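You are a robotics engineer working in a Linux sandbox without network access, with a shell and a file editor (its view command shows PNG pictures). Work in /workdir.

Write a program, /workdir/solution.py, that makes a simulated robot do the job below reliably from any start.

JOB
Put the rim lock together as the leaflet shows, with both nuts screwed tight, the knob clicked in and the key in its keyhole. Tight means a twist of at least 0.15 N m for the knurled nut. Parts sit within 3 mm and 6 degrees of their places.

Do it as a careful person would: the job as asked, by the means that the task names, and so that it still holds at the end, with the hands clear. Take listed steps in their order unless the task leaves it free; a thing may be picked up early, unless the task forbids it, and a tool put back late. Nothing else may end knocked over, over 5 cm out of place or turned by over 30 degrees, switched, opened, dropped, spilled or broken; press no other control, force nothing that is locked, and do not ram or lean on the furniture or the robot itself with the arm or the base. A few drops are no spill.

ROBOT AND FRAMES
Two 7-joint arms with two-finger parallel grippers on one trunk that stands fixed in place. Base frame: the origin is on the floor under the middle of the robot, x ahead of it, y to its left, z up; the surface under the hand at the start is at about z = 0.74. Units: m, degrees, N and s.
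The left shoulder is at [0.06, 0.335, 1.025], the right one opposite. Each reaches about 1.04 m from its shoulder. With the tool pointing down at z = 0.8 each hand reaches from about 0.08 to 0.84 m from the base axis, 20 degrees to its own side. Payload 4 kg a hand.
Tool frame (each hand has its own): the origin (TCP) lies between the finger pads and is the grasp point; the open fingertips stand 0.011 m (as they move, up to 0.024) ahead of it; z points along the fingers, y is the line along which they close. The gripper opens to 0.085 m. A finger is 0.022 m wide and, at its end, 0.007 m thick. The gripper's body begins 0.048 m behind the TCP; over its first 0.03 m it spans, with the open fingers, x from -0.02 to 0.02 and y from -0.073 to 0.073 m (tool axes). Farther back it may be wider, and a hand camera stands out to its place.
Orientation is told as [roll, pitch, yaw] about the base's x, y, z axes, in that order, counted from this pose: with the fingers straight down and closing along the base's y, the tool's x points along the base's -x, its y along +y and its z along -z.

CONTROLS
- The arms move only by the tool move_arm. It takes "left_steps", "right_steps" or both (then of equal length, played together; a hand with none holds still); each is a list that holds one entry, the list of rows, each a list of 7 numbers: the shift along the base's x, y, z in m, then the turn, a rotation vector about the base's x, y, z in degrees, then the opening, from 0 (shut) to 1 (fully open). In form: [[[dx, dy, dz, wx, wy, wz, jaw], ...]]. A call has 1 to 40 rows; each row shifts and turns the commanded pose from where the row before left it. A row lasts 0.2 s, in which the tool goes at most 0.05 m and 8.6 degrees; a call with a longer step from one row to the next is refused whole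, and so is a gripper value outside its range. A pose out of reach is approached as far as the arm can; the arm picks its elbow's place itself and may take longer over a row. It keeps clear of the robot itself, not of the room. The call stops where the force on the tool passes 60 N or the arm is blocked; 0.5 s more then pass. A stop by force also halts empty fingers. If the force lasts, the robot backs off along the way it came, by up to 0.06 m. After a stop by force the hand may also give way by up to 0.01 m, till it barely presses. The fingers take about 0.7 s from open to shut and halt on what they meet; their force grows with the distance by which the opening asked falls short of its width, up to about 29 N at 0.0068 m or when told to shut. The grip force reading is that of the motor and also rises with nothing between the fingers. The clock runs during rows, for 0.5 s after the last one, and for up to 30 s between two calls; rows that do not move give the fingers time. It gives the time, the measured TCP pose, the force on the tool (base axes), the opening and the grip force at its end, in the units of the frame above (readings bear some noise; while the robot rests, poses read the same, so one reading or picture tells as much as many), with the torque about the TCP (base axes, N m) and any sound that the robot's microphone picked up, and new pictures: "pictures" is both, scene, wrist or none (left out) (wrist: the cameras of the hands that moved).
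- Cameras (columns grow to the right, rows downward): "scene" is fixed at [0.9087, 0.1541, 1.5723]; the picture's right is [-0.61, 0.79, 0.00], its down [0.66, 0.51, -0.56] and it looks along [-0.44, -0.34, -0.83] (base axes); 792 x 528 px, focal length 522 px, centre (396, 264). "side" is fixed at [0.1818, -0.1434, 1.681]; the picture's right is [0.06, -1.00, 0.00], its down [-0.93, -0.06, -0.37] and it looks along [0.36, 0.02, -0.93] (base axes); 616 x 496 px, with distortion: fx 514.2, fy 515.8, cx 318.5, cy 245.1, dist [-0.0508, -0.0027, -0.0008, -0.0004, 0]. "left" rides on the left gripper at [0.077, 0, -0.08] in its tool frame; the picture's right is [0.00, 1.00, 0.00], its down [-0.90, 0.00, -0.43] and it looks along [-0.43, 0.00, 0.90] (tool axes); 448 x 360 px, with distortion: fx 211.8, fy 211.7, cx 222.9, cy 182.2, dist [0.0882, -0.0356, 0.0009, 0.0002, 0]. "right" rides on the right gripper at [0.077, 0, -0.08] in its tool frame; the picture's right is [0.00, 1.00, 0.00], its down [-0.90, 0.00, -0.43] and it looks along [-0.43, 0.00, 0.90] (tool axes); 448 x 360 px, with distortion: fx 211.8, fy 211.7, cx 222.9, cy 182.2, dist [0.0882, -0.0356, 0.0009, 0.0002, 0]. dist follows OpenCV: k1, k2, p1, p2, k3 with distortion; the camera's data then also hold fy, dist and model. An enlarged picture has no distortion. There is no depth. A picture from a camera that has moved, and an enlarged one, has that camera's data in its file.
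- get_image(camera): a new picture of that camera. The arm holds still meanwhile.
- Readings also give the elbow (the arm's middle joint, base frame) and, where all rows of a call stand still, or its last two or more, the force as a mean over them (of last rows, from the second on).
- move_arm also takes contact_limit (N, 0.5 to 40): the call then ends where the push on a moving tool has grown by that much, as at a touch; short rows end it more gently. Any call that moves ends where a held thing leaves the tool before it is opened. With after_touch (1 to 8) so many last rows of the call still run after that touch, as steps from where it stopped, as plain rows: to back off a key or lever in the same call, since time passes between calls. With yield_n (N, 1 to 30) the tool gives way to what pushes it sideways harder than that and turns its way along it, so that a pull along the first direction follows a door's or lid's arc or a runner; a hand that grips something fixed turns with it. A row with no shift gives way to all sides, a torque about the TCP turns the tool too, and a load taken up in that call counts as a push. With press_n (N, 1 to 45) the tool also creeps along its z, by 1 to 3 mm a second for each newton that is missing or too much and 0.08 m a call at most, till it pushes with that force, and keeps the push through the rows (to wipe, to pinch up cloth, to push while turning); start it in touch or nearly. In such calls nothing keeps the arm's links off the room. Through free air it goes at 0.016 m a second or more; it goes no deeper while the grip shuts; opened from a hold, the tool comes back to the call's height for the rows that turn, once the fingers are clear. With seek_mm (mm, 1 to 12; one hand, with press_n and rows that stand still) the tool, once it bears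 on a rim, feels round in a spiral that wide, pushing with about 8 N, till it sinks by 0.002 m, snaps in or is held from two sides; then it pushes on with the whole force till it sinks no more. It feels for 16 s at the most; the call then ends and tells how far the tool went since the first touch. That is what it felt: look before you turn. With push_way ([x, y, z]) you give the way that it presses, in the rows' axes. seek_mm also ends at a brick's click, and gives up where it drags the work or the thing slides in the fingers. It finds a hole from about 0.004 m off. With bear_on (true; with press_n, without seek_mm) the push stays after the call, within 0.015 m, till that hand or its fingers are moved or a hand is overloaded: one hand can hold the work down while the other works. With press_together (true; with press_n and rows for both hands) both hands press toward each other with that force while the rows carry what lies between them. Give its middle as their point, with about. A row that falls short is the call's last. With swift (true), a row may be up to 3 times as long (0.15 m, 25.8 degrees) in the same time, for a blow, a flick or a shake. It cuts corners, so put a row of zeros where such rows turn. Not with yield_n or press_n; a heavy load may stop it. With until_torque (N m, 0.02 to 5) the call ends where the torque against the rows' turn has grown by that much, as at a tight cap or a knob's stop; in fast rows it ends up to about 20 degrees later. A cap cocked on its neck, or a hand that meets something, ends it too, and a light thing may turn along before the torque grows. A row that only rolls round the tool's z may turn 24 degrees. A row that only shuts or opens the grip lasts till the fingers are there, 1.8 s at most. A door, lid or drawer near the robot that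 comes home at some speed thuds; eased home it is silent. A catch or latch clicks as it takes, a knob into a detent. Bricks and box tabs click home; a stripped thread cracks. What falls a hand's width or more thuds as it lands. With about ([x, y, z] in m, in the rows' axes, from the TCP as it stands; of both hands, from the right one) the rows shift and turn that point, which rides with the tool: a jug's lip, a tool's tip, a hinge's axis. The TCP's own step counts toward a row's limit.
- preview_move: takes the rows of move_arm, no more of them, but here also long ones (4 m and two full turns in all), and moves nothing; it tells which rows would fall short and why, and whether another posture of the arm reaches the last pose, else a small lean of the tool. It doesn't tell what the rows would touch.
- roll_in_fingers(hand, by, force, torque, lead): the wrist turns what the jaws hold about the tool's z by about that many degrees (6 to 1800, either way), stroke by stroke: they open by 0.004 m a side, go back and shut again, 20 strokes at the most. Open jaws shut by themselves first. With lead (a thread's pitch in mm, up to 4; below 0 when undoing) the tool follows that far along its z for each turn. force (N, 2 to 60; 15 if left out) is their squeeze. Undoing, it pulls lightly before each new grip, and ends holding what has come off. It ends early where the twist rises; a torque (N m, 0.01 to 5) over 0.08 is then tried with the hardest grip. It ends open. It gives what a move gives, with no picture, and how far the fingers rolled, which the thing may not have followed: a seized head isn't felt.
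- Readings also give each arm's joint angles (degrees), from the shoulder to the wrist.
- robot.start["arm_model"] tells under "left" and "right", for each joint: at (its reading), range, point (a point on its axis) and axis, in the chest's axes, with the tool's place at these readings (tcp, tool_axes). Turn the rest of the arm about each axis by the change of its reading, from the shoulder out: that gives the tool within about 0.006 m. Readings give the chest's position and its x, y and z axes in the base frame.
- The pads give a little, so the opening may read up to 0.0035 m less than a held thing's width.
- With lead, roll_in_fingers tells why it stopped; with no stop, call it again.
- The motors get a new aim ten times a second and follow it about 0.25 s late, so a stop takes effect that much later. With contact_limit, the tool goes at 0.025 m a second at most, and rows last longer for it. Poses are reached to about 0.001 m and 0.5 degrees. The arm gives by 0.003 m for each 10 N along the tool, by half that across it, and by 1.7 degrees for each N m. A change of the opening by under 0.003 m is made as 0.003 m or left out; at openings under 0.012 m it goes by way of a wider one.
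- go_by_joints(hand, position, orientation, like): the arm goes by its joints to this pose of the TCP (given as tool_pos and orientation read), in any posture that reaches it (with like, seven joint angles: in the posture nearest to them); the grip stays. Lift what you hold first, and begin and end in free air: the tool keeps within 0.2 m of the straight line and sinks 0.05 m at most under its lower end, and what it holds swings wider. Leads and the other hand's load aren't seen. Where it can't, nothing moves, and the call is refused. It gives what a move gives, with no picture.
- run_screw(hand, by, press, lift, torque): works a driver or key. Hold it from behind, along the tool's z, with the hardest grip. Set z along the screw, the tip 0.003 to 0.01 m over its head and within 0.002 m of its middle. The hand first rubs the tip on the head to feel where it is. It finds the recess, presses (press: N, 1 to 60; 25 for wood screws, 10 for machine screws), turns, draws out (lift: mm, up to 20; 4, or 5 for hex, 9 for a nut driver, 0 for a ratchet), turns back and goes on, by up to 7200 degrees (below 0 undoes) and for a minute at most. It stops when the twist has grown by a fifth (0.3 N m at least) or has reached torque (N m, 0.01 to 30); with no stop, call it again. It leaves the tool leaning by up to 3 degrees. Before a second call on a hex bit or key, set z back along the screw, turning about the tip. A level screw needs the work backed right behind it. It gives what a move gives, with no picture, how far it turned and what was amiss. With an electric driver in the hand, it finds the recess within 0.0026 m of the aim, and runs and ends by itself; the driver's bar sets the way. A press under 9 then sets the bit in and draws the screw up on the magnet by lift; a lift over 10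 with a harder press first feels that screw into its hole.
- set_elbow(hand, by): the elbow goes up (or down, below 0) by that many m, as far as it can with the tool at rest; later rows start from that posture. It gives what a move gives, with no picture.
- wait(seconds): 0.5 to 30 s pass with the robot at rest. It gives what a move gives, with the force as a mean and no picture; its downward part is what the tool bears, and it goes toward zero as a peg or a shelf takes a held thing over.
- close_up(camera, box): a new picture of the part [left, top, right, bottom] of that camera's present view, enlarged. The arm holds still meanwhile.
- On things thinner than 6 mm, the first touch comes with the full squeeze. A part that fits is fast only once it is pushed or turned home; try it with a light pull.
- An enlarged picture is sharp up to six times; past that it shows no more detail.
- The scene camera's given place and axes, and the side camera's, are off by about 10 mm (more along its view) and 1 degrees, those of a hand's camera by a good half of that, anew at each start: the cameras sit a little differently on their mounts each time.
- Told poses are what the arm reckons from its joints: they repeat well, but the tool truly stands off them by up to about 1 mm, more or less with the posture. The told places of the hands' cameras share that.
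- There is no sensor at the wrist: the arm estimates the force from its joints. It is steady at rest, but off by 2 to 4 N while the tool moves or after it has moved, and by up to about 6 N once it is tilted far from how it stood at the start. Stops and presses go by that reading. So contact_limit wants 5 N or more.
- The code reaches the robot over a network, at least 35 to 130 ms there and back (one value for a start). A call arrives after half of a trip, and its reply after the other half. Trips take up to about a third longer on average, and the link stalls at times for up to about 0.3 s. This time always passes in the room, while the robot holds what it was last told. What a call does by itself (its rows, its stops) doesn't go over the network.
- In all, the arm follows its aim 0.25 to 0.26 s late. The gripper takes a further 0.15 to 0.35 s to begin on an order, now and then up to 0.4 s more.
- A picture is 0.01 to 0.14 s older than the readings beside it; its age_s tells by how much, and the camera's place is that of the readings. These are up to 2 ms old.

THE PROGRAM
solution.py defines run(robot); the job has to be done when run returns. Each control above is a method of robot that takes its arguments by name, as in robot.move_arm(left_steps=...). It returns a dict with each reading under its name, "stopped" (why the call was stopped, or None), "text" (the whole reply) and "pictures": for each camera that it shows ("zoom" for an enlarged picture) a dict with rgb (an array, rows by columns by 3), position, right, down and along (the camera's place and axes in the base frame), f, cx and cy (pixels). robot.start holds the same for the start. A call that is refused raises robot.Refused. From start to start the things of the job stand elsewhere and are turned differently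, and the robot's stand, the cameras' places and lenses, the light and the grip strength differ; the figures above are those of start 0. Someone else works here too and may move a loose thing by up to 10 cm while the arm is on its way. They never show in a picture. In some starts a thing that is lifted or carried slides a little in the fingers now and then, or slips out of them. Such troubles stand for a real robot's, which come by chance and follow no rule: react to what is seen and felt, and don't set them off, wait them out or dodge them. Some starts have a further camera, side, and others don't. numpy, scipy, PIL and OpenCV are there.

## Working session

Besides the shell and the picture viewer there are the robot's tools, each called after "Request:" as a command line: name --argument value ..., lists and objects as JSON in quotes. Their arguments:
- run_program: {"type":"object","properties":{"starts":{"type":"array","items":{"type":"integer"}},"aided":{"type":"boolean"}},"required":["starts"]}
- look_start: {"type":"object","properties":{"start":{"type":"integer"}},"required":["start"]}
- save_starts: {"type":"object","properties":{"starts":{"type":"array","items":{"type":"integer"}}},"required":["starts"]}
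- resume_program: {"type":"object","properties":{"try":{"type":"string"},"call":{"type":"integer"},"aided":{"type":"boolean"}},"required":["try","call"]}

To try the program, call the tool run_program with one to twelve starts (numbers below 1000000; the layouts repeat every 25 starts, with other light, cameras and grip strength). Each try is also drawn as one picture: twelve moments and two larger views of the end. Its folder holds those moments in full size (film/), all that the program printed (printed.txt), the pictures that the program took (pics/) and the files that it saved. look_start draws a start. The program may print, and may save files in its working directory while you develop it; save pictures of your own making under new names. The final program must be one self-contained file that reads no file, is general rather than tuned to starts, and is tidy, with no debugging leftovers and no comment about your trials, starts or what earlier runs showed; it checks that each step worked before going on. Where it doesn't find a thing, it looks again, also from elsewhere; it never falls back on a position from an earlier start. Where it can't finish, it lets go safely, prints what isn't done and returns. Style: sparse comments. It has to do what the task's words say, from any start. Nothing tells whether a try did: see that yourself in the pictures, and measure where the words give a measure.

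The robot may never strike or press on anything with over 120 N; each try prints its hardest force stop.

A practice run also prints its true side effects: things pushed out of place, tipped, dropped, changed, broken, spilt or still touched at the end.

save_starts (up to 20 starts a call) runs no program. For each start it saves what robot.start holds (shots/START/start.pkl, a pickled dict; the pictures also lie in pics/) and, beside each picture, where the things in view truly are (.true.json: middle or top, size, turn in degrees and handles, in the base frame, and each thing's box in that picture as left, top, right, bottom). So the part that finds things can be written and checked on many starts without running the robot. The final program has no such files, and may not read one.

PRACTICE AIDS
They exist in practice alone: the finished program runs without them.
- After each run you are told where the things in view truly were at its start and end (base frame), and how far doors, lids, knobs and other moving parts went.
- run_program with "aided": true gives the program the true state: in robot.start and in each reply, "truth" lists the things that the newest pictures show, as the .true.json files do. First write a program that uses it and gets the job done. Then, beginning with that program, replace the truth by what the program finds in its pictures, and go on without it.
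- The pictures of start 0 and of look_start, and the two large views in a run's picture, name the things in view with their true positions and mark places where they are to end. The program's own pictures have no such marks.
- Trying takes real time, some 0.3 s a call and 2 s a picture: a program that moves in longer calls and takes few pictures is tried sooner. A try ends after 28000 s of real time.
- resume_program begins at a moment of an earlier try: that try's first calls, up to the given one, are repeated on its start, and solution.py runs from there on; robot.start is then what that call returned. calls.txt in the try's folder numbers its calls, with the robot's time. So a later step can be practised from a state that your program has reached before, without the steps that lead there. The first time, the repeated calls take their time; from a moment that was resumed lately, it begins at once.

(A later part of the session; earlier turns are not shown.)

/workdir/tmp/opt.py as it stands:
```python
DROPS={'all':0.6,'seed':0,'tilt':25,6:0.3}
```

Request:
run_program --starts '[2,3,5,6,7,8,9,10]' --aided true

```text
start 2: the program ran to its end; ended at 1324 s after 717 calls; force stops 0; side effects: none; picture: runs/026_start2/film.png
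truly, at the start (base frame, m): latch bolt middle [0.391, -0.195, 0.747], turned -26.0 degrees; latch spring middle [0.524, 0.005, 0.753], turned -169.0 degrees; follower middle [0.661, -0.185, 0.75], turned -144.0 degrees; dead bolt middle [0.399, -0.301, 0.747], turned -31.0 degrees; brass lever middle [0.519, 0.051, 0.759], turned -90.0 degrees; blued lever middle [0.557, 0.051, 0.759], turned -90.0 degrees; lock cover middle [0.401, 0.049, 0.747], turned 124.0 degrees; door key middle [0.583, -0.333, 0.784], turned -90.0 degrees; knurled nut middle [0.497, -0.232, 0.746], turned 135.0 degrees; knurled nut middle [0.657, -0.337, 0.746], turned 2.0 degrees; door knob middle [0.662, -0.079, 0.755], turned -131.0 degrees; oak peg middle [0.42, 0.183, 0.767], turned -90.0 degrees; door board middle [0.512, 0.22, 0.781], turned -90.0 degrees; door board middle [0.552, 0.22, 0.781], turned -90.0 degrees; oak peg middle [0.42, 0.221, 0.767], turned -90.0 degrees; door board middle [0.592, 0.22, 0.781], turned -90.0 degrees
truly, at the end (base frame, m): latch bolt middle [0.582, -0.163, 0.762], turned -90.0 degrees; latch spring middle [0.583, -0.084, 0.76], turned -90.0 degrees; follower middle [0.564, -0.116, 0.762], turned -91.0 degrees; dead bolt middle [0.533, -0.173, 0.762], turned -90.0 degrees; brass lever middle [0.533, -0.153, 0.762], turned -90.0 degrees; blued lever middle [0.534, -0.153, 0.766], turned -90.0 degrees; lock cover middle [0.557, -0.14, 0.783], turned -90.0 degrees; door key middle [0.557, -0.156, 0.788], turned -89.0 degrees; knurled nut middle [0.559, -0.198, 0.784], turned 114.0 degrees; knurled nut middle [0.523, -0.082, 0.784], turned -3.0 degrees; door knob middle [0.559, -0.116, 0.796], turned 178.0 degrees; door stile middle [0.377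, 0.54, 0.76], turned -90.0 degrees; door stile middle [0.437, 0.54, 0.76], turned -90.0 degrees; oak peg middle [0.419, 0.803, 0.767], turned -90.0 degrees; oak peg middle [0.42, 0.259, 0.767], turned -90.0 degrees; setting plate middle [0.494, -0.8, 0.761], turned -90.0 degrees
The lock is assembled.

start 3: the program ran to its end; ended at 1500 s after 779 calls; force stops 0; side effects: none; picture: runs/026_start3/film.png
truly, at the start (base frame, m): latch bolt middle [0.521, 0.022, 0.747], turned 84.0 degrees; latch spring middle [0.729, 0.237, 0.745], turned 0.0 degrees; follower middle [0.742, 0.038, 0.75], turned 133.0 degrees; dead bolt middle [0.514, -0.215, 0.747], turned 170.0 degrees; brass lever middle [0.57, 0.2, 0.759], turned -90.0 degrees; blued lever middle [0.608, 0.2, 0.759], turned -90.0 degrees; lock cover middle [0.438, 0.205, 0.747], turned 42.0 degrees; door key middle [0.633, -0.184, 0.784], turned -90.0 degrees; knurled nut middle [0.429, -0.095, 0.746], turned -41.0 degrees; knurled nut middle [0.66, -0.107, 0.754], turned 17.0 degrees; door knob middle [0.738, 0.172, 0.755], turned 54.0 degrees; oak peg middle [0.47, 0.333, 0.767], turned -90.0 degrees; oak peg middle [0.47, 0.371, 0.767], turned -90.0 degrees; door board middle [0.562, 0.37, 0.781], turned -90.0 degrees; oak peg middle [0.47, 0.409, 0.767], turned -90.0 degrees; door board middle [0.602, 0.37, 0.781], turned -90.0 degrees
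truly, at the end (base frame, m): latch bolt middle [0.631, -0.014, 0.762], turned -90.0 degrees; latch spring middle [0.634, 0.066, 0.76], turned -90.0 degrees; follower middle [0.614, 0.034, 0.762], turned -89.0 degrees; dead bolt middle [0.583, -0.023, 0.762], turned -90.0 degrees; brass lever middle [0.584, -0.004, 0.762], turned -90.0 degrees; blued lever middle [0.583, -0.003, 0.766], turned -90.0 degrees; lock cover middle [0.608, 0.01, 0.783], turned -90.0 degrees; door key middle [0.607, -0.007, 0.788], turned -89.0 degrees; knurled nut middle [0.573, 0.068, 0.784], turned 76.0 degrees; knurled nut middle [0.609, -0.048, 0.784], turned 8.0 degrees; door knob middle [0.609, 0.034, 0.796], turned -88.0 degrees; door stile middle [0.427, 0.69, 0.76], turned -90.0 degrees; oak peg middle [0.47, 0.409, 0.767], turned -90.0 degrees; door stile middle [0.487, 0.69, 0.76], turned -90.0 degrees; oak peg middle [0.47, 0.371, 0.767], turned -90.0 degrees; setting plate middle [0.544, -0.65, 0.761], turned -90.0 degrees
The lock is assembled.

start 5: the program ran to its end; ended at 1432 s after 816 calls; force stops 0; side effects: none; picture: runs/026_start5/film.png
truly, at the start (base frame, m): latch bolt middle [0.376, -0.252, 0.747], turned 138.0 degrees; latch spring middle [0.521, -0.111, 0.753], turned -129.0 degrees; follower middle [0.641, 0.072, 0.748], turned -88.0 degrees; dead bolt middle [0.378, -0.105, 0.747], turned -81.0 degrees; brass lever middle [0.519, 0.201, 0.759], turned -90.0 degrees; blued lever middle [0.557, 0.201, 0.759], turned -90.0 degrees; lock cover middle [0.404, 0.22, 0.747], turned -141.0 degrees; door key middle [0.583, -0.183, 0.784], turned -90.0 degrees; knurled nut middle [0.456, -0.096, 0.746], turned -50.0 degrees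; knurled nut middle [0.612, 0.143, 0.754], turned -49.0 degrees; door knob middle [0.5, 0.031, 0.787], turned -100.0 degrees; oak peg middle [0.42, 0.333, 0.767], turned -90.0 degrees; door board middle [0.512, 0.37, 0.781], turned -90.0 degrees; oak peg middle [0.42, 0.371, 0.767], turned -90.0 degrees; door board middle [0.552, 0.37, 0.781], turned -90.0 degrees; oak peg middle [0.42, 0.409, 0.767], turned -90.0 degrees
truly, at the end (base frame, m): latch bolt middle [0.582, -0.015, 0.762], turned -90.0 degrees; latch spring middle [0.584, 0.065, 0.76], turned 89.0 degrees; follower middle [0.564, 0.034, 0.762], turned -89.0 degrees; dead bolt middle [0.533, -0.023, 0.762], turned -90.0 degrees; brass lever middle [0.533, -0.003, 0.762], turned -90.0 degrees; blued lever middle [0.533, -0.003, 0.766], turned -90.0 degrees; lock cover middle [0.557, 0.01, 0.783], turned -90.0 degrees; door key middle [0.556, -0.006, 0.788], turned -91.0 degrees; knurled nut middle [0.559, -0.048, 0.784], turned -59.0 degrees; knurled nut middle [0.523, 0.068, 0.784], turned -103.0 degrees; door knob middle [0.559, 0.034, 0.796], turned -180.0 degrees; door stile middle [0.377, 0.69, 0.76], turned -90.0 degrees; oak peg middle [0.42, 0.409, 0.767], turned -90.0 degrees; door stile middle [0.437, 0.69, 0.76], turned -90.0 degrees; oak peg middle [0.42, 0.371, 0.767], turned -90.0 degrees; setting plate middle [0.494, -0.65, 0.761], turned -90.0 degrees
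The lock is assembled.

start 6: the program ran to its end; ended at 1195 s after 632 calls; force stops 0; side effects: none; picture: runs/026_start6/film.png
truly, at the start (base frame, m): latch bolt middle [0.673, 0.037, 0.747], turned 91.0 degrees; latch spring middle [0.67, 0.308, 0.745], turned 104.0 degrees; follower middle [0.414, -0.052, 0.75], turned 78.0 degrees; dead bolt middle [0.388, 0.101, 0.747], turned 137.0 degrees; brass lever middle [0.519, 0.251, 0.759], turned -90.0 degrees; blued lever middle [0.557, 0.251, 0.759], turned -90.0 degrees; lock cover middle [0.402, 0.26, 0.747], turned -112.0 degrees; door key middle [0.583, -0.133, 0.784], turned -90.0 degrees; knurled nut middle [0.664, 0.165, 0.746], turned 41.0 degrees; knurled nut middle [0.386, -0.097, 0.746], turned -123.0 degrees; door knob middle [0.674, -0.152, 0.755], turned 96.0 degrees; door board middle [0.512, 0.42, 0.781], turned -90.0 degrees; door board middle [0.552, 0.42, 0.781], turned -90.0 degrees; door board middle [0.592, 0.42, 0.781], turned -90.0 degrees; door board middle [0.632, 0.42, 0.781], turned -90.0 degrees; oak peg middle [0.42, 0.383, 0.767], turned -90.0 degrees
truly, at the end (base frame, m): latch bolt middle [0.582, 0.036, 0.762], turned -90.0 degrees; latch spring middle [0.584, 0.115, 0.76], turned 90.0 degrees; follower middle [0.564, 0.084, 0.762], turned -90.0 degrees; dead bolt middle [0.533, 0.027, 0.762], turned -90.0 degrees; brass lever middle [0.534, 0.046, 0.762], turned -90.0 degrees; blued lever middle [0.533, 0.047, 0.766], turned -90.0 degrees; lock cover middle [0.557, 0.06, 0.783], turned -90.0 degrees; door key middle [0.556, 0.044, 0.788], turned -90.0 degrees; knurled nut middle [0.559, 0.002, 0.784], turned -23.0 degrees; knurled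 nut middle [0.523, 0.118, 0.784], turned -134.0 degrees; door knob middle [0.559, 0.084, 0.796], turned 90.0 degrees; oak peg middle [0.42, 0.459, 0.767], turned -90.0 degrees; oak peg middle [0.42, 0.421, 0.767], turned -90.0 degrees; setting plate middle [0.494, -0.6, 0.761], turned -90.0 degrees; oak peg middle [0.42, 0.383, 0.767], turned -90.0 degrees; door board middle [0.512, 0.42, 0.781], turned -90.0 degrees
The lock is assembled.

start 7: the program ran to its end; ended at 1253 s after 662 calls; force stops 0; side effects: none; picture: runs/026_start7/film.png
truly, at the start (base frame, m): latch bolt middle [0.526, -0.001, 0.747], turned 118.0 degrees; latch spring middle [0.577, 0.12, 0.745], turned -30.0 degrees; follower middle [0.763, 0.03, 0.75], turned 18.0 degrees; dead bolt middle [0.515, -0.122, 0.747], turned 73.0 degrees; brass lever middle [0.619, 0.201, 0.759], turned -90.0 degrees; blued lever middle [0.657, 0.201, 0.759], turned -90.0 degrees; lock cover middle [0.501, 0.214, 0.747], turned -3.0 degrees; door key middle [0.683, -0.183, 0.784], turned -90.0 degrees; knurled nut middle [0.605, -0.077, 0.746], turned -174.0 degrees; knurled nut middle [0.434, -0.199, 0.746], turned -9.0 degrees; door knob middle [0.756, -0.067, 0.755], turned 18.0 degrees; oak peg middle [0.52, 0.333, 0.767], turned -90.0 degrees; oak peg middle [0.52, 0.371, 0.767], turned -90.0 degrees; oak peg middle [0.52, 0.409, 0.767], turned -90.0 degrees; door board middle [0.612, 0.37, 0.781], turned -90.0 degrees; door board middle [0.652, 0.37, 0.781], turned -90.0 degrees
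truly, at the end (base frame, m): latch bolt middle [0.682, -0.013, 0.762], turned -90.0 degrees; latch spring middle [0.685, 0.066, 0.76], turned -90.0 degrees; follower middle [0.664, 0.034, 0.762], turned -91.0 degrees; dead bolt middle [0.633, -0.022, 0.762], turned -90.0 degrees; brass lever middle [0.633, -0.003, 0.762], turned -90.0 degrees; blued lever middle [0.633, -0.003, 0.766], turned -89.0 degrees; lock cover middle [0.657, 0.01, 0.783], turned -90.0 degrees; door key middle [0.657, -0.006, 0.788], turned -90.0 degrees; knurled nut middle [0.659, -0.048, 0.784], turned 160.0 degrees; knurled nut middle [0.623, 0.068, 0.784], turned -29.0 degrees; door knob middle [0.659, 0.034, 0.796], turned -91.0 degrees; door stile middle [0.477, 0.69, 0.76], turned -90.0 degrees; oak peg middle [0.52, 0.409, 0.767], turned -90.0 degrees; oak peg middle [0.52, 0.371, 0.767], turned -90.0 degrees; door stile middle [0.537, 0.69, 0.76], turned -90.0 degrees; oak peg middle [0.52, 0.333, 0.767], turned -90.0 degrees
The lock is assembled.

start 8: the program ran to its end; ended at 1187 s after 669 calls; force stops 0; side effects: none; picture: runs/026_start8/film.png
truly, at the start (base frame, m): latch bolt middle [0.568, -0.367, 0.747], turned -179.0 degrees; latch spring middle [0.583, -0.06, 0.745], turned 70.0 degrees; follower middle [0.529, -0.055, 0.75], turned -13.0 degrees; dead bolt middle [0.585, -0.131, 0.747], turned -151.0 degrees; brass lever middle [0.669, 0.051, 0.759], turned -90.0 degrees; blued lever middle [0.707, 0.051, 0.759], turned -90.0 degrees; lock cover middle [0.545, 0.065, 0.747], turned -47.0 degrees; door key middle [0.733, -0.333, 0.784], turned -90.0 degrees; knurled nut middle [0.598, -0.307, 0.746], turned 148.0 degrees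; knurled nut middle [0.808, -0.236, 0.746], turned -28.0 degrees; door knob middle [0.844, 0.003, 0.755], turned -29.0 degrees; oak peg middle [0.57, 0.183, 0.767], turned -90.0 degrees; oak peg middle [0.57, 0.221, 0.767], turned -90.0 degrees; oak peg middle [0.57, 0.259, 0.767], turned -90.0 degrees; door board middle [0.662, 0.22, 0.781], turned -90.0 degrees; door board middle [0.702, 0.22, 0.781], turned -90.0 degrees
truly, at the end (base frame, m): latch bolt middle [0.733, -0.164, 0.762], turned -90.0 degrees; latch spring middle [0.734, -0.084, 0.76], turned 90.0 degrees; follower middle [0.714, -0.116, 0.762], turned -90.0 degrees; dead bolt middle [0.684, -0.173, 0.762], turned -90.0 degrees; brass lever middle [0.683, -0.154, 0.762], turned -90.0 degrees; blued lever middle [0.684, -0.154, 0.766], turned -90.0 degrees; lock cover middle [0.706, -0.14, 0.783], turned -90.0 degrees; door key middle [0.705, -0.156, 0.788], turned -91.0 degrees; knurled nut middle [0.673, -0.082, 0.784], turned 127.0 degrees; knurled nut middle [0.709, -0.198, 0.784], turned -75.0 degrees; door knob middle [0.709, -0.116, 0.796], turned 90.0 degrees; door stile middle [0.527, 0.54, 0.76], turned -90.0 degrees; door stile middle [0.587, 0.54, 0.76], turned -90.0 degrees
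The lock is assembled.

start 9: the program ran to its end; ended at 1235 s after 658 calls; force stops 0; side effects: none; picture: runs/026_start9/film.png
truly, at the start (base frame, m): latch bolt middle [0.516, -0.273, 0.747], turned 47.0 degrees; latch spring middle [0.559, 0.173, 0.745], turned 129.0 degrees; follower middle [0.627, 0.162, 0.75], turned -116.0 degrees; dead bolt middle [0.48, -0.136, 0.747], turned -112.0 degrees; brass lever middle [0.62, 0.1, 0.759], turned -90.0 degrees; blued lever middle [0.658, 0.1, 0.759], turned -90.0 degrees; lock cover middle [0.504, 0.066, 0.747], turned -165.0 degrees; door key middle [0.683, -0.284, 0.784], turned -90.0 degrees; knurled nut middle [0.724, -0.165, 0.749], turned -150.0 degrees; knurled nut middle [0.773, -0.228, 0.746], turned -109.0 degrees; door knob middle [0.575, -0.094, 0.755], turned 64.0 degrees; oak peg middle [0.52, 0.233, 0.767], turned -90.0 degrees; oak peg middle [0.52, 0.271, 0.767], turned -90.0 degrees; oak peg middle [0.52, 0.309, 0.767], turned -90.0 degrees; door board middle [0.612, 0.27, 0.781], turned -90.0 degrees; door board middle [0.652, 0.27, 0.781], turned -90.0 degrees
truly, at the end (base frame, m): latch bolt middle [0.682, -0.114, 0.762], turned -90.0 degrees; latch spring middle [0.684, -0.035, 0.76], turned 90.0 degrees; follower middle [0.664, -0.066, 0.762], turned -91.0 degrees; dead bolt middle [0.633, -0.123, 0.762], turned -90.0 degrees; brass lever middle [0.633, -0.103, 0.762], turned -90.0 degrees; blued lever middle [0.633, -0.103, 0.766], turned -89.0 degrees; lock cover middle [0.657, -0.09, 0.783], turned -90.0 degrees; door key middle [0.656, -0.106, 0.788], turned -89.0 degrees; knurled nut middle [0.659, -0.148, 0.784], turned 147.0 degrees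; knurled nut middle [0.623, -0.032, 0.784], turned -138.0 degrees; door knob middle [0.659, -0.066, 0.796], turned 179.0 degrees; door stile middle [0.477, 0.59, 0.76], turned -90.0 degrees; door stile middle [0.537, 0.59, 0.76], turned -90.0 degrees; oak peg middle [0.52, 0.309, 0.767], turned -90.0 degrees
The lock is assembled.

start 10: the program ran to its end; ended at 1362 s after 735 calls; force stops 0; side effects: none; picture: runs/026_start10/film.png
truly, at the start (base frame, m): latch bolt middle [0.753, -0.069, 0.747], turned 20.0 degrees; latch spring middle [0.751, 0.237, 0.745], turned 19.0 degrees; follower middle [0.788, 0.032, 0.75], turned 52.0 degrees; dead bolt middle [0.475, -0.089, 0.747], turned 156.0 degrees; brass lever middle [0.62, 0.2, 0.759], turned -90.0 degrees; blued lever middle [0.658, 0.2, 0.759], turned -90.0 degrees; lock cover middle [0.473, 0.158, 0.747], turned -92.0 degrees; door key middle [0.683, -0.184, 0.784], turned -90.0 degrees; knurled nut middle [0.517, -0.17, 0.746], turned -116.0 degrees; knurled nut middle [0.438, -0.001, 0.746], turned -7.0 degrees; door knob middle [0.713, 0.103, 0.755], turned 130.0 degrees; oak peg middle [0.52, 0.333, 0.767], turned -90.0 degrees; oak peg middle [0.52, 0.371, 0.767], turned -90.0 degrees; door board middle [0.612, 0.37, 0.781], turned -90.0 degrees; oak peg middle [0.52, 0.409, 0.767], turned -90.0 degrees; door board middle [0.652, 0.37, 0.781], turned -90.0 degrees
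truly, at the end (base frame, m): latch bolt middle [0.683, -0.014, 0.762], turned -90.0 degrees; latch spring middle [0.684, 0.065, 0.76], turned 90.0 degrees; follower middle [0.664, 0.034, 0.762], turned -90.0 degrees; dead bolt middle [0.633, -0.023, 0.762], turned -90.0 degrees; brass lever middle [0.634, -0.004, 0.762], turned -90.0 degrees; blued lever middle [0.634, -0.004, 0.766], turned -90.0 degrees; lock cover middle [0.657, 0.01, 0.783], turned -90.0 degrees; door key middle [0.656, -0.006, 0.788], turned -90.0 degrees; knurled nut middle [0.623, 0.068, 0.784], turned -112.0 degrees; knurled nut middle [0.659, -0.048, 0.784], turned -59.0 degrees; door knob middle [0.659, 0.034, 0.796], turned 179.0 degrees; door stile middle [0.477, 0.69, 0.76], turned -90.0 degrees; oak peg middle [0.52, 0.409, 0.767], turned -90.0 degrees; oak peg middle [0.52, 0.371, 0.767], turned -90.0 degrees; door stile middle [0.537, 0.69, 0.76], turned -90.0 degrees; oak peg middle [0.52, 0.333, 0.767], turned -90.0 degrees
The lock is assembled.
```

```bash
cd /workdir && cp -r src src_v5 && for s in 2 3 5 6 7 8 9 10; do echo "=== $s"; grep -E "!!|STAND|DRAG|REFUSED|swing stopped|ASIDE|PASS|left the tool" runs/026_start$s/log.txt | cut -c1-170; grep -E " down " runs/026_start$s/log.txt | awk '{printf "%s/%s ", $3, $5}'; echo; done
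```

```text
=== 2
  60 !! Trying again: the fingers met something on the way to the blued lever.
  78 ASIDE door knob right 0.3 open 44.0 53.0 tilts 1 0 skew 0 tip [-15.06   0.83  53.3 ] to [ 100.   -149.99   15.15] [ 0.95 -0.05  0.31]
  85 !! The lock is assembled.
False/0.01 False/0.71 True/1.11 False/0.44 False/-0.53 False/-0.39 True/1.62 True/5.90 True/6.76 False/1.04 False/0.79 
=== 3
  44    stopped: stopped in row 3 (left hand): the held thing left the tool; the commanded pose is now the measured o F [-0.1  0.9 -0.5]
  47    stopped: stopped in row 4 (left hand): the held thing left the tool; the commanded pose is now the measured o F [ 0.5  1.7 -0.4]
  47 !! Trying again: the latch bolt slipped out of the fingers.
  56    swing stopped: stopped (left hand): the held thing left the tool; the commanded pose is now the measured one
  56 !! Trying again: the follower slipped out of the fingers.
  57    swing stopped: stopped (left hand): the held thing left the tool; the commanded pose is now the measured one
  57 !! Trying again: the follower slipped out of the fingers.
  93 ASIDE follower left 8.7 open 17.8 52.2 tilts 25 18 skew 40 tip [-4.94  2.4  13.66] to [ -19.99 -150.     17.68] [0. 0. 1.]
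  94 !! Trying again: the follower was not gripped.
 114 ASIDE follower left 9.2 open 17.8 29.4 tilts 24 23 skew 20 tip [ 5.06  0.36 22.4 ] to [ -20.   -150.     14.98] [-0.95 -0.32  0.  ]
 125 ASIDE follower right 8.3 open 17.8 26.8 tilts 45 45 skew 0 tip [-2.16 -0.7   9.6 ] to [ -20.   -150.     10.68] [0. 0. 1.]
 147    REFUSED it found no way there; nothing moved
 152 !! The lock is assembled.
False/0.70 True/6.43 False/0.15 False/0.57 False/0.70 False/0.08 False/-0.06 True/1.04 True/6.95 True/5.59 True/1.32 False/0.06 
=== 5
  49    REFUSED it found no way there; nothing moved
  54    stopped: stopped in row 5 (left hand): the held thing left the tool; the commanded pose is now the measured o F [ 0.1  0.1 -1.6]
  54 !! Trying again: the latch bolt slipped out of the fingers.
  92 ASIDE follower right 2.4 open 17.8 26.8 tilts 18 18 skew 0 tip [ 2.48  0.76 25.18] to [ 240.   -130.     14.34] [-0.95 -0.32  0.  ]
 102 ASIDE follower right 8.8 open 17.8 26.8 tilts 45 45 skew 0 tip [-2.08 -0.87  9.61] to [ 240.   -130.     10.03] [0. 0. 1.]
 115 ASIDE door knob right 4.0 open 44.0 53.0 tilts 27 45 skew 0 tip [ 5.59 -0.4  47.19] to [ -20.  -170.    21.9] [-0.95  0.07  0.31]
 144 !! The lock is assembled.
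False/-0.03 False/0.75 False/0.96 False/0.49 False/-0.34 False/0.07 False/0.70 True/5.81 True/5.92 False/1.00 True/21.22 True/20.90 False/0.17 
=== 6
  82 ASIDE door knob right 1.2 open 44.0 53.0 tilts 9 9 skew 0 tip [-9.    2.28 56.73] to [ 240.   -150.     15.55] [ 0.92 -0.23  0.31]
  89 !! The lock is assembled.
False/0.53 False/0.32 False/0.27 False/0.26 False/-0.48 False/-0.19 True/0.71 True/5.98 True/6.41 True/1.33 False/0.32 
=== 7
  58 ASIDE knurled nut right 1.5 open 25.2 34.2 tilts 9 9 skew 0 tip [ 0.44 -0.27  5.22] to [  20.   -130.01   13.68] [0. 0. 1.]
  78    REFUSED it found no way there; nothing moved
  83 !! The lock is assembled.
False/0.22 False/1.12 True/1.34 False/1.54 False/1.12 False/0.29 False/-0.33 True/0.37 True/6.07 True/6.39 False/1.18 False/-0.15 
=== 8
  72 ASIDE knurled nut right 1.0 open 25.2 34.2 tilts 9 9 skew 0 tip [-0.11 -0.51  5.22] to [ 100.   -130.01    6.41] [0. 0. 1.]
  76    stopped: stopped in row 5 (left hand): the held thing left the tool; the commanded pose is now the measured o F [ 0.4 -1.3  2.3]
  76 !! Trying again: the door knob slipped out of the fingers.
  89 !! The lock is assembled.
False/0.46 True/2.69 True/0.66 False/0.37 False/-0.28 False/0.25 False/0.12 True/7.32 True/5.83 False/1.60 False/-0.50 
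=== 9
  75 ASIDE knurled nut right 3.8 open 25.2 34.2 tilts 14 18 skew 0 tip [7.05 2.08 8.9 ] to [ 100.   -130.      6.49] [0. 0. 1.]
  90 !! The lock is assembled.
False/-0.28 False/0.26 False/0.33 False/0.23 False/-1.05 False/-0.43 False/0.98 True/4.75 True/6.20 True/1.36 False/-0.47 
=== 10
  42 !! Trying again: the latch spring is not where it was.
  90    REFUSED it found no way there; nothing moved
  94    swing stopped: stopped (left hand): the held thing left the tool; the commanded pose is now the measured one
  94 !! Trying again: the brass lever slipped out of the fingers.
 116 ASIDE door knob left 1.7 open 44.0 53.0 tilts 8 9 skew 0 tip [-4.33 -1.03 57.49] to [-100.   -170.01   15.24] [0.92 0.22 0.31]
 121 !! The lock is assembled.
False/-0.05 False/0.27 False/0.04 False/0.57 False/-0.12 False/-0.15 True/0.82 True/6.03 True/6.24 False/1.37 False/-0.30 
```

View /workdir/runs/026_start3/film.png

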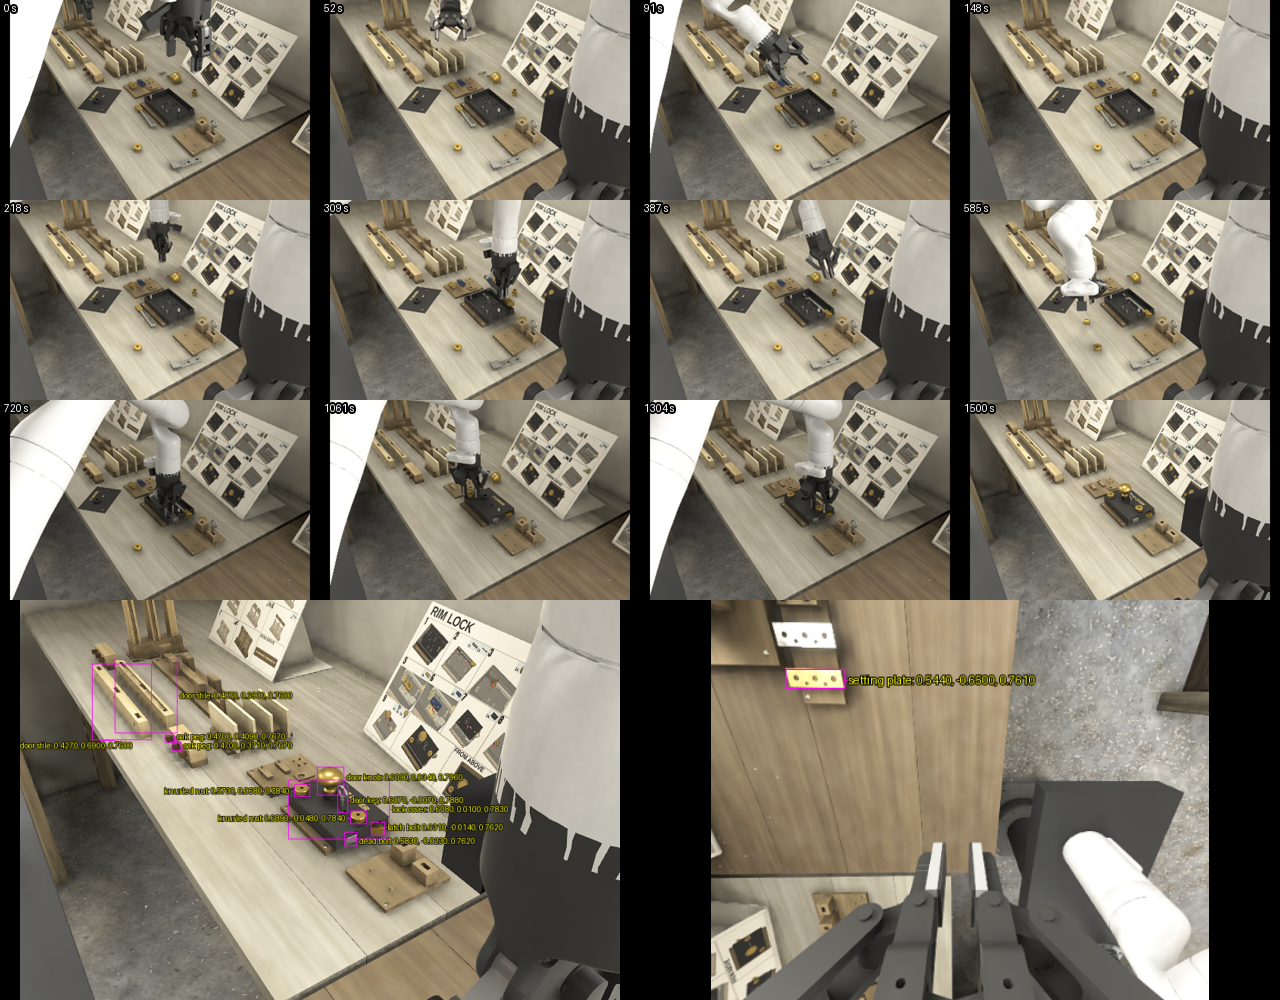

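```bash
cd /workdir && echo "DROPS={'all':0.35,'seed':3,'tilt':25,6:0.25};CAP=3600" > tmp/opt.py && ./build tmp/opt.py devhook.py && df -h /workdir | tail -1 && du -sh runs
```

```text
2168 solution.py
/dev/vda        252G  7.8G   74G  10% /
5.9G	runs
```

Request:
run_program --starts '[25,26,27,28,29,30,31,32,33,34,35,36]' --aided true

```text
start 25: the program ran to its end; ended at 3742 s after 1985 calls; force stops 0; side effects: none; picture: runs/027_start25/film.png
truly, at the start (base frame, m): latch bolt middle [0.448, -0.353, 0.747], turned 67.0 degrees; latch spring middle [0.717, -0.184, 0.745], turned 94.0 degrees; follower middle [0.512, -0.215, 0.75], turned -131.0 degrees; dead bolt middle [0.42, -0.192, 0.747], turned -15.0 degrees; brass lever middle [0.569, 0.051, 0.759], turned -90.0 degrees; blued lever middle [0.607, 0.051, 0.759], turned -90.0 degrees; lock cover middle [0.429, 0.002, 0.747], turned -94.0 degrees; door key middle [0.633, -0.333, 0.784], turned -90.0 degrees; knurled nut middle [0.492, -0.121, 0.746], turned -84.0 degrees; knurled nut middle [0.731, -0.323, 0.746], turned 116.0 degrees; door knob middle [0.745, 0.007, 0.755], turned -20.0 degrees; door board middle [0.562, 0.22, 0.781], turned -90.0 degrees; oak peg middle [0.47, 0.183, 0.767], turned -90.0 degrees; door board middle [0.602, 0.22, 0.781], turned -90.0 degrees; door board middle [0.642, 0.22, 0.781], turned -90.0 degrees; oak peg middle [0.47, 0.221, 0.767], turned -90.0 degrees
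truly, at the end (base frame, m): latch bolt middle [0.632, -0.164, 0.762], turned -90.0 degrees; latch spring middle [0.634, -0.084, 0.76], turned 90.0 degrees; follower middle [0.614, -0.116, 0.762], turned -90.0 degrees; dead bolt middle [0.583, -0.173, 0.762], turned -90.0 degrees; brass lever middle [0.584, -0.153, 0.762], turned -90.0 degrees; blued lever middle [0.584, -0.154, 0.766], turned -90.0 degrees; lock cover middle [0.607, -0.139, 0.783], turned -90.0 degrees; door key middle [0.633, -0.229, 0.766], turned -8.0 degrees; knurled nut middle [0.609, -0.198, 0.784], turned -84.0 degrees; knurled nut middle [0.573, -0.082, 0.784], turned 128.0 degrees; door knob middle [0.609, -0.116, 0.796], turned 90.0 degrees; door stile middle [0.427, 0.54, 0.76], turned -90.0 degrees; door stile middle [0.487, 0.54, 0.76], turned -90.0 degrees; oak peg middle [0.469, 0.803, 0.767], turned -90.0 degrees; oak peg middle [0.47, 0.259, 0.767], turned -90.0 degrees
Giving up: DEV CAP.
Not in place: door key.

start 26: the program ran to its end; ended at 1938 s after 976 calls; force stops 0; side effects: none; picture: runs/027_start26/film.png
truly, at the start (base frame, m): latch bolt middle [0.534, -0.148, 0.747], turned 55.0 degrees; latch spring middle [0.789, 0.268, 0.745], turned -91.0 degrees; follower middle [0.53, 0.164, 0.75], turned 10.0 degrees; dead bolt middle [0.468, 0.259, 0.747], turned 84.0 degrees; brass lever middle [0.62, 0.2, 0.759], turned -90.0 degrees; blued lever middle [0.658, 0.2, 0.759], turned -90.0 degrees; lock cover middle [0.509, 0.029, 0.747], turned -115.0 degrees; door key middle [0.683, -0.184, 0.784], turned -90.0 degrees; knurled nut middle [0.773, 0.062, 0.746], turned 105.0 degrees; knurled nut middle [0.799, -0.018, 0.746],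 turned -24.0 degrees; door knob middle [0.642, -0.089, 0.755], turned 129.0 degrees; oak peg middle [0.52, 0.333, 0.767], turned -90.0 degrees; oak peg middle [0.52, 0.371, 0.767], turned -90.0 degrees; oak peg middle [0.52, 0.409, 0.767], turned -90.0 degrees; door board middle [0.612, 0.37, 0.781], turned -90.0 degrees; door board middle [0.652, 0.37, 0.781], turned -90.0 degrees
truly, at the end (base frame, m): latch bolt middle [0.683, -0.014, 0.762], turned -90.0 degrees; latch spring middle [0.684, 0.065, 0.76], turned -90.0 degrees; follower middle [0.664, 0.034, 0.762], turned -89.0 degrees; dead bolt middle [0.633, -0.023, 0.762], turned -90.0 degrees; brass lever middle [0.633, -0.004, 0.762], turned -90.0 degrees; blued lever middle [0.634, -0.003, 0.766], turned -90.0 degrees; lock cover middle [0.657, 0.01, 0.783], turned -90.0 degrees; door key middle [0.656, -0.006, 0.788], turned -89.0 degrees; knurled nut middle [0.659, -0.048, 0.784], turned 44.0 degrees; knurled nut middle [0.623, 0.068, 0.784], turned -3.0 degrees; door knob middle [0.659, 0.034, 0.796], turned -179.0 degrees; door stile middle [0.477, 0.69, 0.76], turned -90.0 degrees; oak peg middle [0.52, 0.409, 0.767], turned -90.0 degrees; oak peg middle [0.52, 0.371, 0.767], turned -90.0 degrees; door stile middle [0.537, 0.69, 0.76], turned -90.0 degrees; oak peg middle [0.52, 0.333, 0.767], turned -90.0 degrees
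The lock is assembled.

start 27: the simulator could not run this start; take another

start 28: the simulator could not run this start; take another

start 29: the program did not end by itself; ended at 144 s after 120 calls; force stops 0; side effects: none; picture: runs/027_start29/film.png
truly, at the start (base frame, m): latch bolt middle [0.415, -0.294, 0.747], turned 161.0 degrees; latch spring middle [0.602, 0.167, 0.745], turned -47.0 degrees; follower middle [0.606, 0.046, 0.759], turned 104.0 degrees; dead bolt middle [0.672, -0.282, 0.747], turned 69.0 degrees; brass lever middle [0.519, 0.101, 0.759], turned -90.0 degrees; blued lever middle [0.557, 0.101, 0.759], turned -90.0 degrees; lock cover middle [0.404, 0.0, 0.747], turned 170.0 degrees; door key middle [0.583, -0.283, 0.784], turned -90.0 degrees; knurled nut middle [0.441, -0.143, 0.746], turned -109.0 degrees; knurled nut middle [0.446, -0.219, 0.746], turned 69.0 degrees; door knob middle [0.689, -0.073, 0.755], turned 43.0 degrees; door board middle [0.512, 0.27, 0.781], turned -90.0 degrees; door board middle [0.552, 0.27, 0.781], turned -90.0 degrees; door board middle [0.592, 0.27, 0.781], turned -90.0 degrees; oak peg middle [0.42, 0.233, 0.767], turned -90.0 degrees; door board middle [0.632, 0.27, 0.781], turned -90.0 degrees
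truly, at the end (base frame, m): latch bolt middle [0.415, -0.294, 0.747], turned 161.0 degrees; latch spring middle [0.602, 0.167, 0.745], turned -47.0 degrees; follower middle [0.606, 0.046, 0.759], turned 104.0 degrees; dead bolt middle [0.672, -0.282, 0.747], turned 69.0 degrees; brass lever middle [0.519, 0.101, 0.759], turned -90.0 degrees; blued lever middle [0.557, 0.101, 0.759], turned -90.0 degrees; lock cover middle [0.404, 0.0, 0.747], turned 170.0 degrees; door key middle [0.583, -0.283, 0.784], turned -90.0 degrees; knurled nut middle [0.441, -0.143, 0.746], turned -109.0 degrees; knurled nut middle [0.446, -0.219, 0.746], turned 69.0 degrees; door knob middle [0.689, -0.073, 0.755], turned 43.0 degrees; lock leaflet middle [0.835, 0.004, 0.873], turned -89.0 degrees; door stile middle [0.377, 0.59, 0.76], turned -90.0 degrees; door stile middle [0.437, 0.59, 0.76], turned -90.0 degrees; oak peg middle [0.42, 0.309, 0.767], turned -90.0 degrees; oak peg middle [0.42, 0.271, 0.767], turned -90.0 degrees

start 30: the simulator could not run this start; take another

start 31: the simulator could not run this start; take another

start 32: the simulator could not run this start; take another

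start 33: the program ran to its end; ended at 2694 s after 1240 calls; force stops 0; side effects: none; picture: runs/027_start33/film.png
truly, at the start (base frame, m): latch bolt middle [0.568, -0.367, 0.747], turned -179.0 degrees; latch spring middle [0.583, -0.06, 0.745], turned 70.0 degrees; follower middle [0.529, -0.055, 0.75], turned -13.0 degrees; dead bolt middle [0.585, -0.131, 0.747], turned -151.0 degrees; brass lever middle [0.669, 0.051, 0.759], turned -90.0 degrees; blued lever middle [0.707, 0.051, 0.759], turned -90.0 degrees; lock cover middle [0.545, 0.065, 0.747], turned -47.0 degrees; door key middle [0.733, -0.333, 0.784], turned -90.0 degrees; knurled nut middle [0.598, -0.307, 0.746], turned 148.0 degrees; knurled nut middle [0.808, -0.236, 0.746], turned -28.0 degrees; door knob middle [0.844, 0.003, 0.755], turned -29.0 degrees; oak peg middle [0.57, 0.183, 0.767], turned -90.0 degrees; oak peg middle [0.57, 0.221, 0.767], turned -90.0 degrees; oak peg middle [0.57, 0.259, 0.767], turned -90.0 degrees; door board middle [0.662, 0.22, 0.781], turned -90.0 degrees; door board middle [0.702, 0.22, 0.781], turned -90.0 degrees
truly, at the end (base frame, m): latch bolt middle [0.733, -0.163, 0.762], turned -90.0 degrees; latch spring middle [0.734, -0.084, 0.76], turned 90.0 degrees; follower middle [0.714, -0.116, 0.762], turned -89.0 degrees; dead bolt middle [0.684, -0.173, 0.762], turned -90.0 degrees; brass lever middle [0.683, -0.153, 0.762], turned -91.0 degrees; blued lever middle [0.683, -0.153, 0.766], turned -91.0 degrees; lock cover middle [0.707, -0.14, 0.783], turned -90.0 degrees; door key middle [0.655, -0.237, 0.743], turned -92.0 degrees; knurled nut middle [0.673, -0.082, 0.784], turned 117.0 degrees; knurled nut middle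 [0.709, -0.198, 0.784], turned -38.0 degrees; door knob middle [0.709, -0.116, 0.796], turned 91.0 degrees; door stile middle [0.527, 0.54, 0.76], turned -90.0 degrees; door stile middle [0.587, 0.54, 0.76], turned -90.0 degrees
Giving up: the door key could not be put in its place.
Not in place: door key.

start 34: the program ran to its end; ended at 1772 s after 848 calls; force stops 0; side effects: none; picture: runs/027_start34/film.png
truly, at the start (base frame, m): latch bolt middle [0.516, -0.273, 0.747], turned 47.0 degrees; latch spring middle [0.559, 0.173, 0.745], turned 129.0 degrees; follower middle [0.627, 0.162, 0.75], turned -116.0 degrees; dead bolt middle [0.48, -0.136, 0.747], turned -112.0 degrees; brass lever middle [0.619, 0.101, 0.759], turned -90.0 degrees; blued lever middle [0.657, 0.101, 0.759], turned -90.0 degrees; lock cover middle [0.504, 0.066, 0.747], turned -165.0 degrees; door key middle [0.683, -0.283, 0.784], turned -90.0 degrees; knurled nut middle [0.724, -0.165, 0.749], turned -150.0 degrees; knurled nut middle [0.773, -0.228, 0.746], turned -109.0 degrees; door knob middle [0.575, -0.094, 0.755], turned 64.0 degrees; oak peg middle [0.52, 0.233, 0.767], turned -90.0 degrees; oak peg middle [0.52, 0.271, 0.767], turned -90.0 degrees; door board middle [0.612, 0.27, 0.781], turned -90.0 degrees; oak peg middle [0.52, 0.309, 0.767], turned -90.0 degrees; door board middle [0.652, 0.27, 0.781], turned -90.0 degrees
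truly, at the end (base frame, m): latch bolt middle [0.682, -0.114, 0.762], turned -90.0 degrees; latch spring middle [0.683, -0.035, 0.76], turned -90.0 degrees; follower middle [0.664, -0.066, 0.762], turned -91.0 degrees; dead bolt middle [0.633, -0.123, 0.762], turned -90.0 degrees; brass lever middle [0.634, -0.103, 0.762], turned -90.0 degrees; blued lever middle [0.633, -0.103, 0.766], turned -90.0 degrees; lock cover middle [0.658, -0.089, 0.783], turned -90.0 degrees; door key middle [0.656, -0.106, 0.788], turned -90.0 degrees; knurled nut middle [0.659, -0.148, 0.784], turned -139.0 degrees; knurled nut middle [0.623, -0.032, 0.784], turned -121.0 degrees; door knob middle [0.659, -0.066, 0.796], turned 179.0 degrees; door stile middle [0.477, 0.59, 0.76], turned -90.0 degrees; door stile middle [0.537, 0.59, 0.76], turned -90.0 degrees; oak peg middle [0.52, 0.309, 0.767], turned -90.0 degrees
The lock is assembled.

start 35: the program ran to its end; ended at 1249 s after 707 calls; force stops 0; side effects: none; picture: runs/027_start35/film.png
truly, at the start (base frame, m): latch bolt middle [0.753, -0.069, 0.747], turned 20.0 degrees; latch spring middle [0.751, 0.237, 0.745], turned 19.0 degrees; follower middle [0.788, 0.032, 0.75], turned 52.0 degrees; dead bolt middle [0.475, -0.089, 0.747], turned 156.0 degrees; brass lever middle [0.62, 0.2, 0.759], turned -90.0 degrees; blued lever middle [0.658, 0.2, 0.759], turned -90.0 degrees; lock cover middle [0.473, 0.158, 0.747], turned -92.0 degrees; door key middle [0.683, -0.184, 0.784], turned -90.0 degrees; knurled nut middle [0.517, -0.17, 0.746], turned -116.0 degrees; knurled nut middle [0.438, -0.001, 0.746], turned -7.0 degrees; door knob middle [0.713, 0.103, 0.755], turned 130.0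 degrees; oak peg middle [0.52, 0.333, 0.767], turned -90.0 degrees; oak peg middle [0.52, 0.371, 0.767], turned -90.0 degrees; door board middle [0.612, 0.37, 0.781], turned -90.0 degrees; oak peg middle [0.52, 0.409, 0.767], turned -90.0 degrees; door board middle [0.652, 0.37, 0.781], turned -90.0 degrees
truly, at the end (base frame, m): latch bolt middle [0.682, -0.014, 0.762], turned -90.0 degrees; latch spring middle [0.684, 0.066, 0.76], turned -90.0 degrees; follower middle [0.664, 0.034, 0.762], turned -90.0 degrees; dead bolt middle [0.633, -0.023, 0.762], turned -90.0 degrees; brass lever middle [0.64, 0.056, 0.757], turned -90.0 degrees; blued lever middle [0.658, 0.2, 0.759], turned -90.0 degrees; lock cover middle [0.473, 0.158, 0.747], turned -92.0 degrees; door key middle [0.683, -0.184, 0.784], turned -90.0 degrees; knurled nut middle [0.517, -0.17, 0.746], turned -116.0 degrees; knurled nut middle [0.438, -0.001, 0.746], turned -7.0 degrees; door knob middle [0.713, 0.103, 0.755], turned 130.0 degrees; door stile middle [0.477, 0.69, 0.76], turned -90.0 degrees; oak peg middle [0.52, 0.409, 0.767], turned -90.0 degrees; oak peg middle [0.52, 0.371, 0.767], turned -90.0 degrees; door stile middle [0.537, 0.69, 0.76], turned -90.0 degrees; oak peg middle [0.52, 0.333, 0.767], turned -90.0 degrees
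Giving up: the brass lever could not be put in its place.
Not in place: brass lever, blued lever, lock cover, knurled nut, knurled nut, door knob, door key.

start 36: the program ran to its end; ended at 2166 s after 1082 calls; force stops 0; side effects: none; picture: runs/027_start36/film.png
truly, at the start (base frame, m): latch bolt middle [0.405, -0.315, 0.747], turned -61.0 degrees; latch spring middle [0.607, -0.236, 0.745], turned 175.0 degrees; follower middle [0.317, -0.205, 0.75], turned 140.0 degrees; dead bolt middle [0.417, -0.192, 0.747], turned 154.0 degrees; brass lever middle [0.519, 0.051, 0.759], turned -90.0 degrees; blued lever middle [0.557, 0.051, 0.759], turned -90.0 degrees; lock cover middle [0.388, 0.018, 0.747], turned -93.0 degrees; door key middle [0.583, -0.333, 0.784], turned -90.0 degrees; knurled nut middle [0.398, -0.114, 0.746], turned 87.0 degrees; knurled nut middle [0.655, -0.223, 0.746], turned 73.0 degrees; door knob middle [0.656, -0.077, 0.755], turned -82.0 degrees; oak peg middle [0.42, 0.183, 0.767], turned -90.0 degrees; door board middle [0.512, 0.22, 0.781], turned -90.0 degrees; oak peg middle [0.42, 0.221, 0.767], turned -90.0 degrees; door board middle [0.552, 0.22, 0.781], turned -90.0 degrees; door board middle [0.592, 0.22, 0.781], turned -90.0 degrees
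truly, at the end (base frame, m): latch bolt middle [0.582, -0.163, 0.762], turned -90.0 degrees; latch spring middle [0.584, -0.084, 0.76], turned 90.0 degrees; follower middle [0.564, -0.115, 0.762], turned -89.0 degrees; dead bolt middle [0.533, -0.173, 0.762], turned -90.0 degrees; brass lever middle [0.534, -0.153, 0.762], turned -90.0 degrees; blued lever middle [0.534, -0.153, 0.766], turned -90.0 degrees; lock cover middle [0.557, -0.139, 0.783], turned -90.0 degrees; door key middle [0.556, -0.155, 0.788], turned -89.0 degrees; knurled nut middle [0.523, -0.082, 0.784], turned 43.0 degrees; knurled nut middle [0.559, -0.198, 0.784], turned 20.0 degrees; door knob middle [0.559, -0.116, 0.796], turned 91.0 degrees; door stile middle [0.377, 0.54, 0.76], turned -90.0 degrees; door stile middle [0.437, 0.54, 0.76], turned -90.0 degrees; oak peg middle [0.42, 0.259, 0.767], turned -90.0 degrees; setting plate middle [0.494, -0.8, 0.761], turned -90.0 degrees
The lock is assembled.
```

```bash
cd /workdir; dmesg 2>/dev/null | tail -20; free -m; ls runs | grep 027; ls runs/027_start29 | head -30; tail -5 runs/027_start29/log.txt; cat runs/027_start29/printed.txt; tail -3 runs/027_start29/calls.txt; for s in 27 28 30; do ls runs/027_start$s 2>/dev/null | head; done
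```

```text
               total        used        free      shared  buff/cache   available
Mem:            3984         419        2785          13        1034        3565
Swap:              0           0           0
027_start25
027_start26
027_start27
027_start28
027_start29
027_start30
027_start31
027_start32
027_start33
027_start34
027_start35
027_start36
calls.txt
film
film.png
log.txt
pics
printed.txt
solution.py
  16  check brass lever 0.69 [0.09 0.81 0.1 ]
  16  check blued lever 0.76 [-0.05  0.74 -0.03]
  16  check door key 0.56 [ 0.37 -0.11  0.05]
  25        0 0 [0.79 0.24 0.34 0.19] 0.79
  25  found lock cover 0.79 [ -88.13 -154.86    7.51] up [-0.  0.  1.]
118 144.4 s close_up
119 144.4 s close_up
120 144.5 s close_up
log.txt
pics
printed.txt
solution.py
log.txt
pics
printed.txt
solution.py
log.txt
pics
printed.txt
solution.py
```

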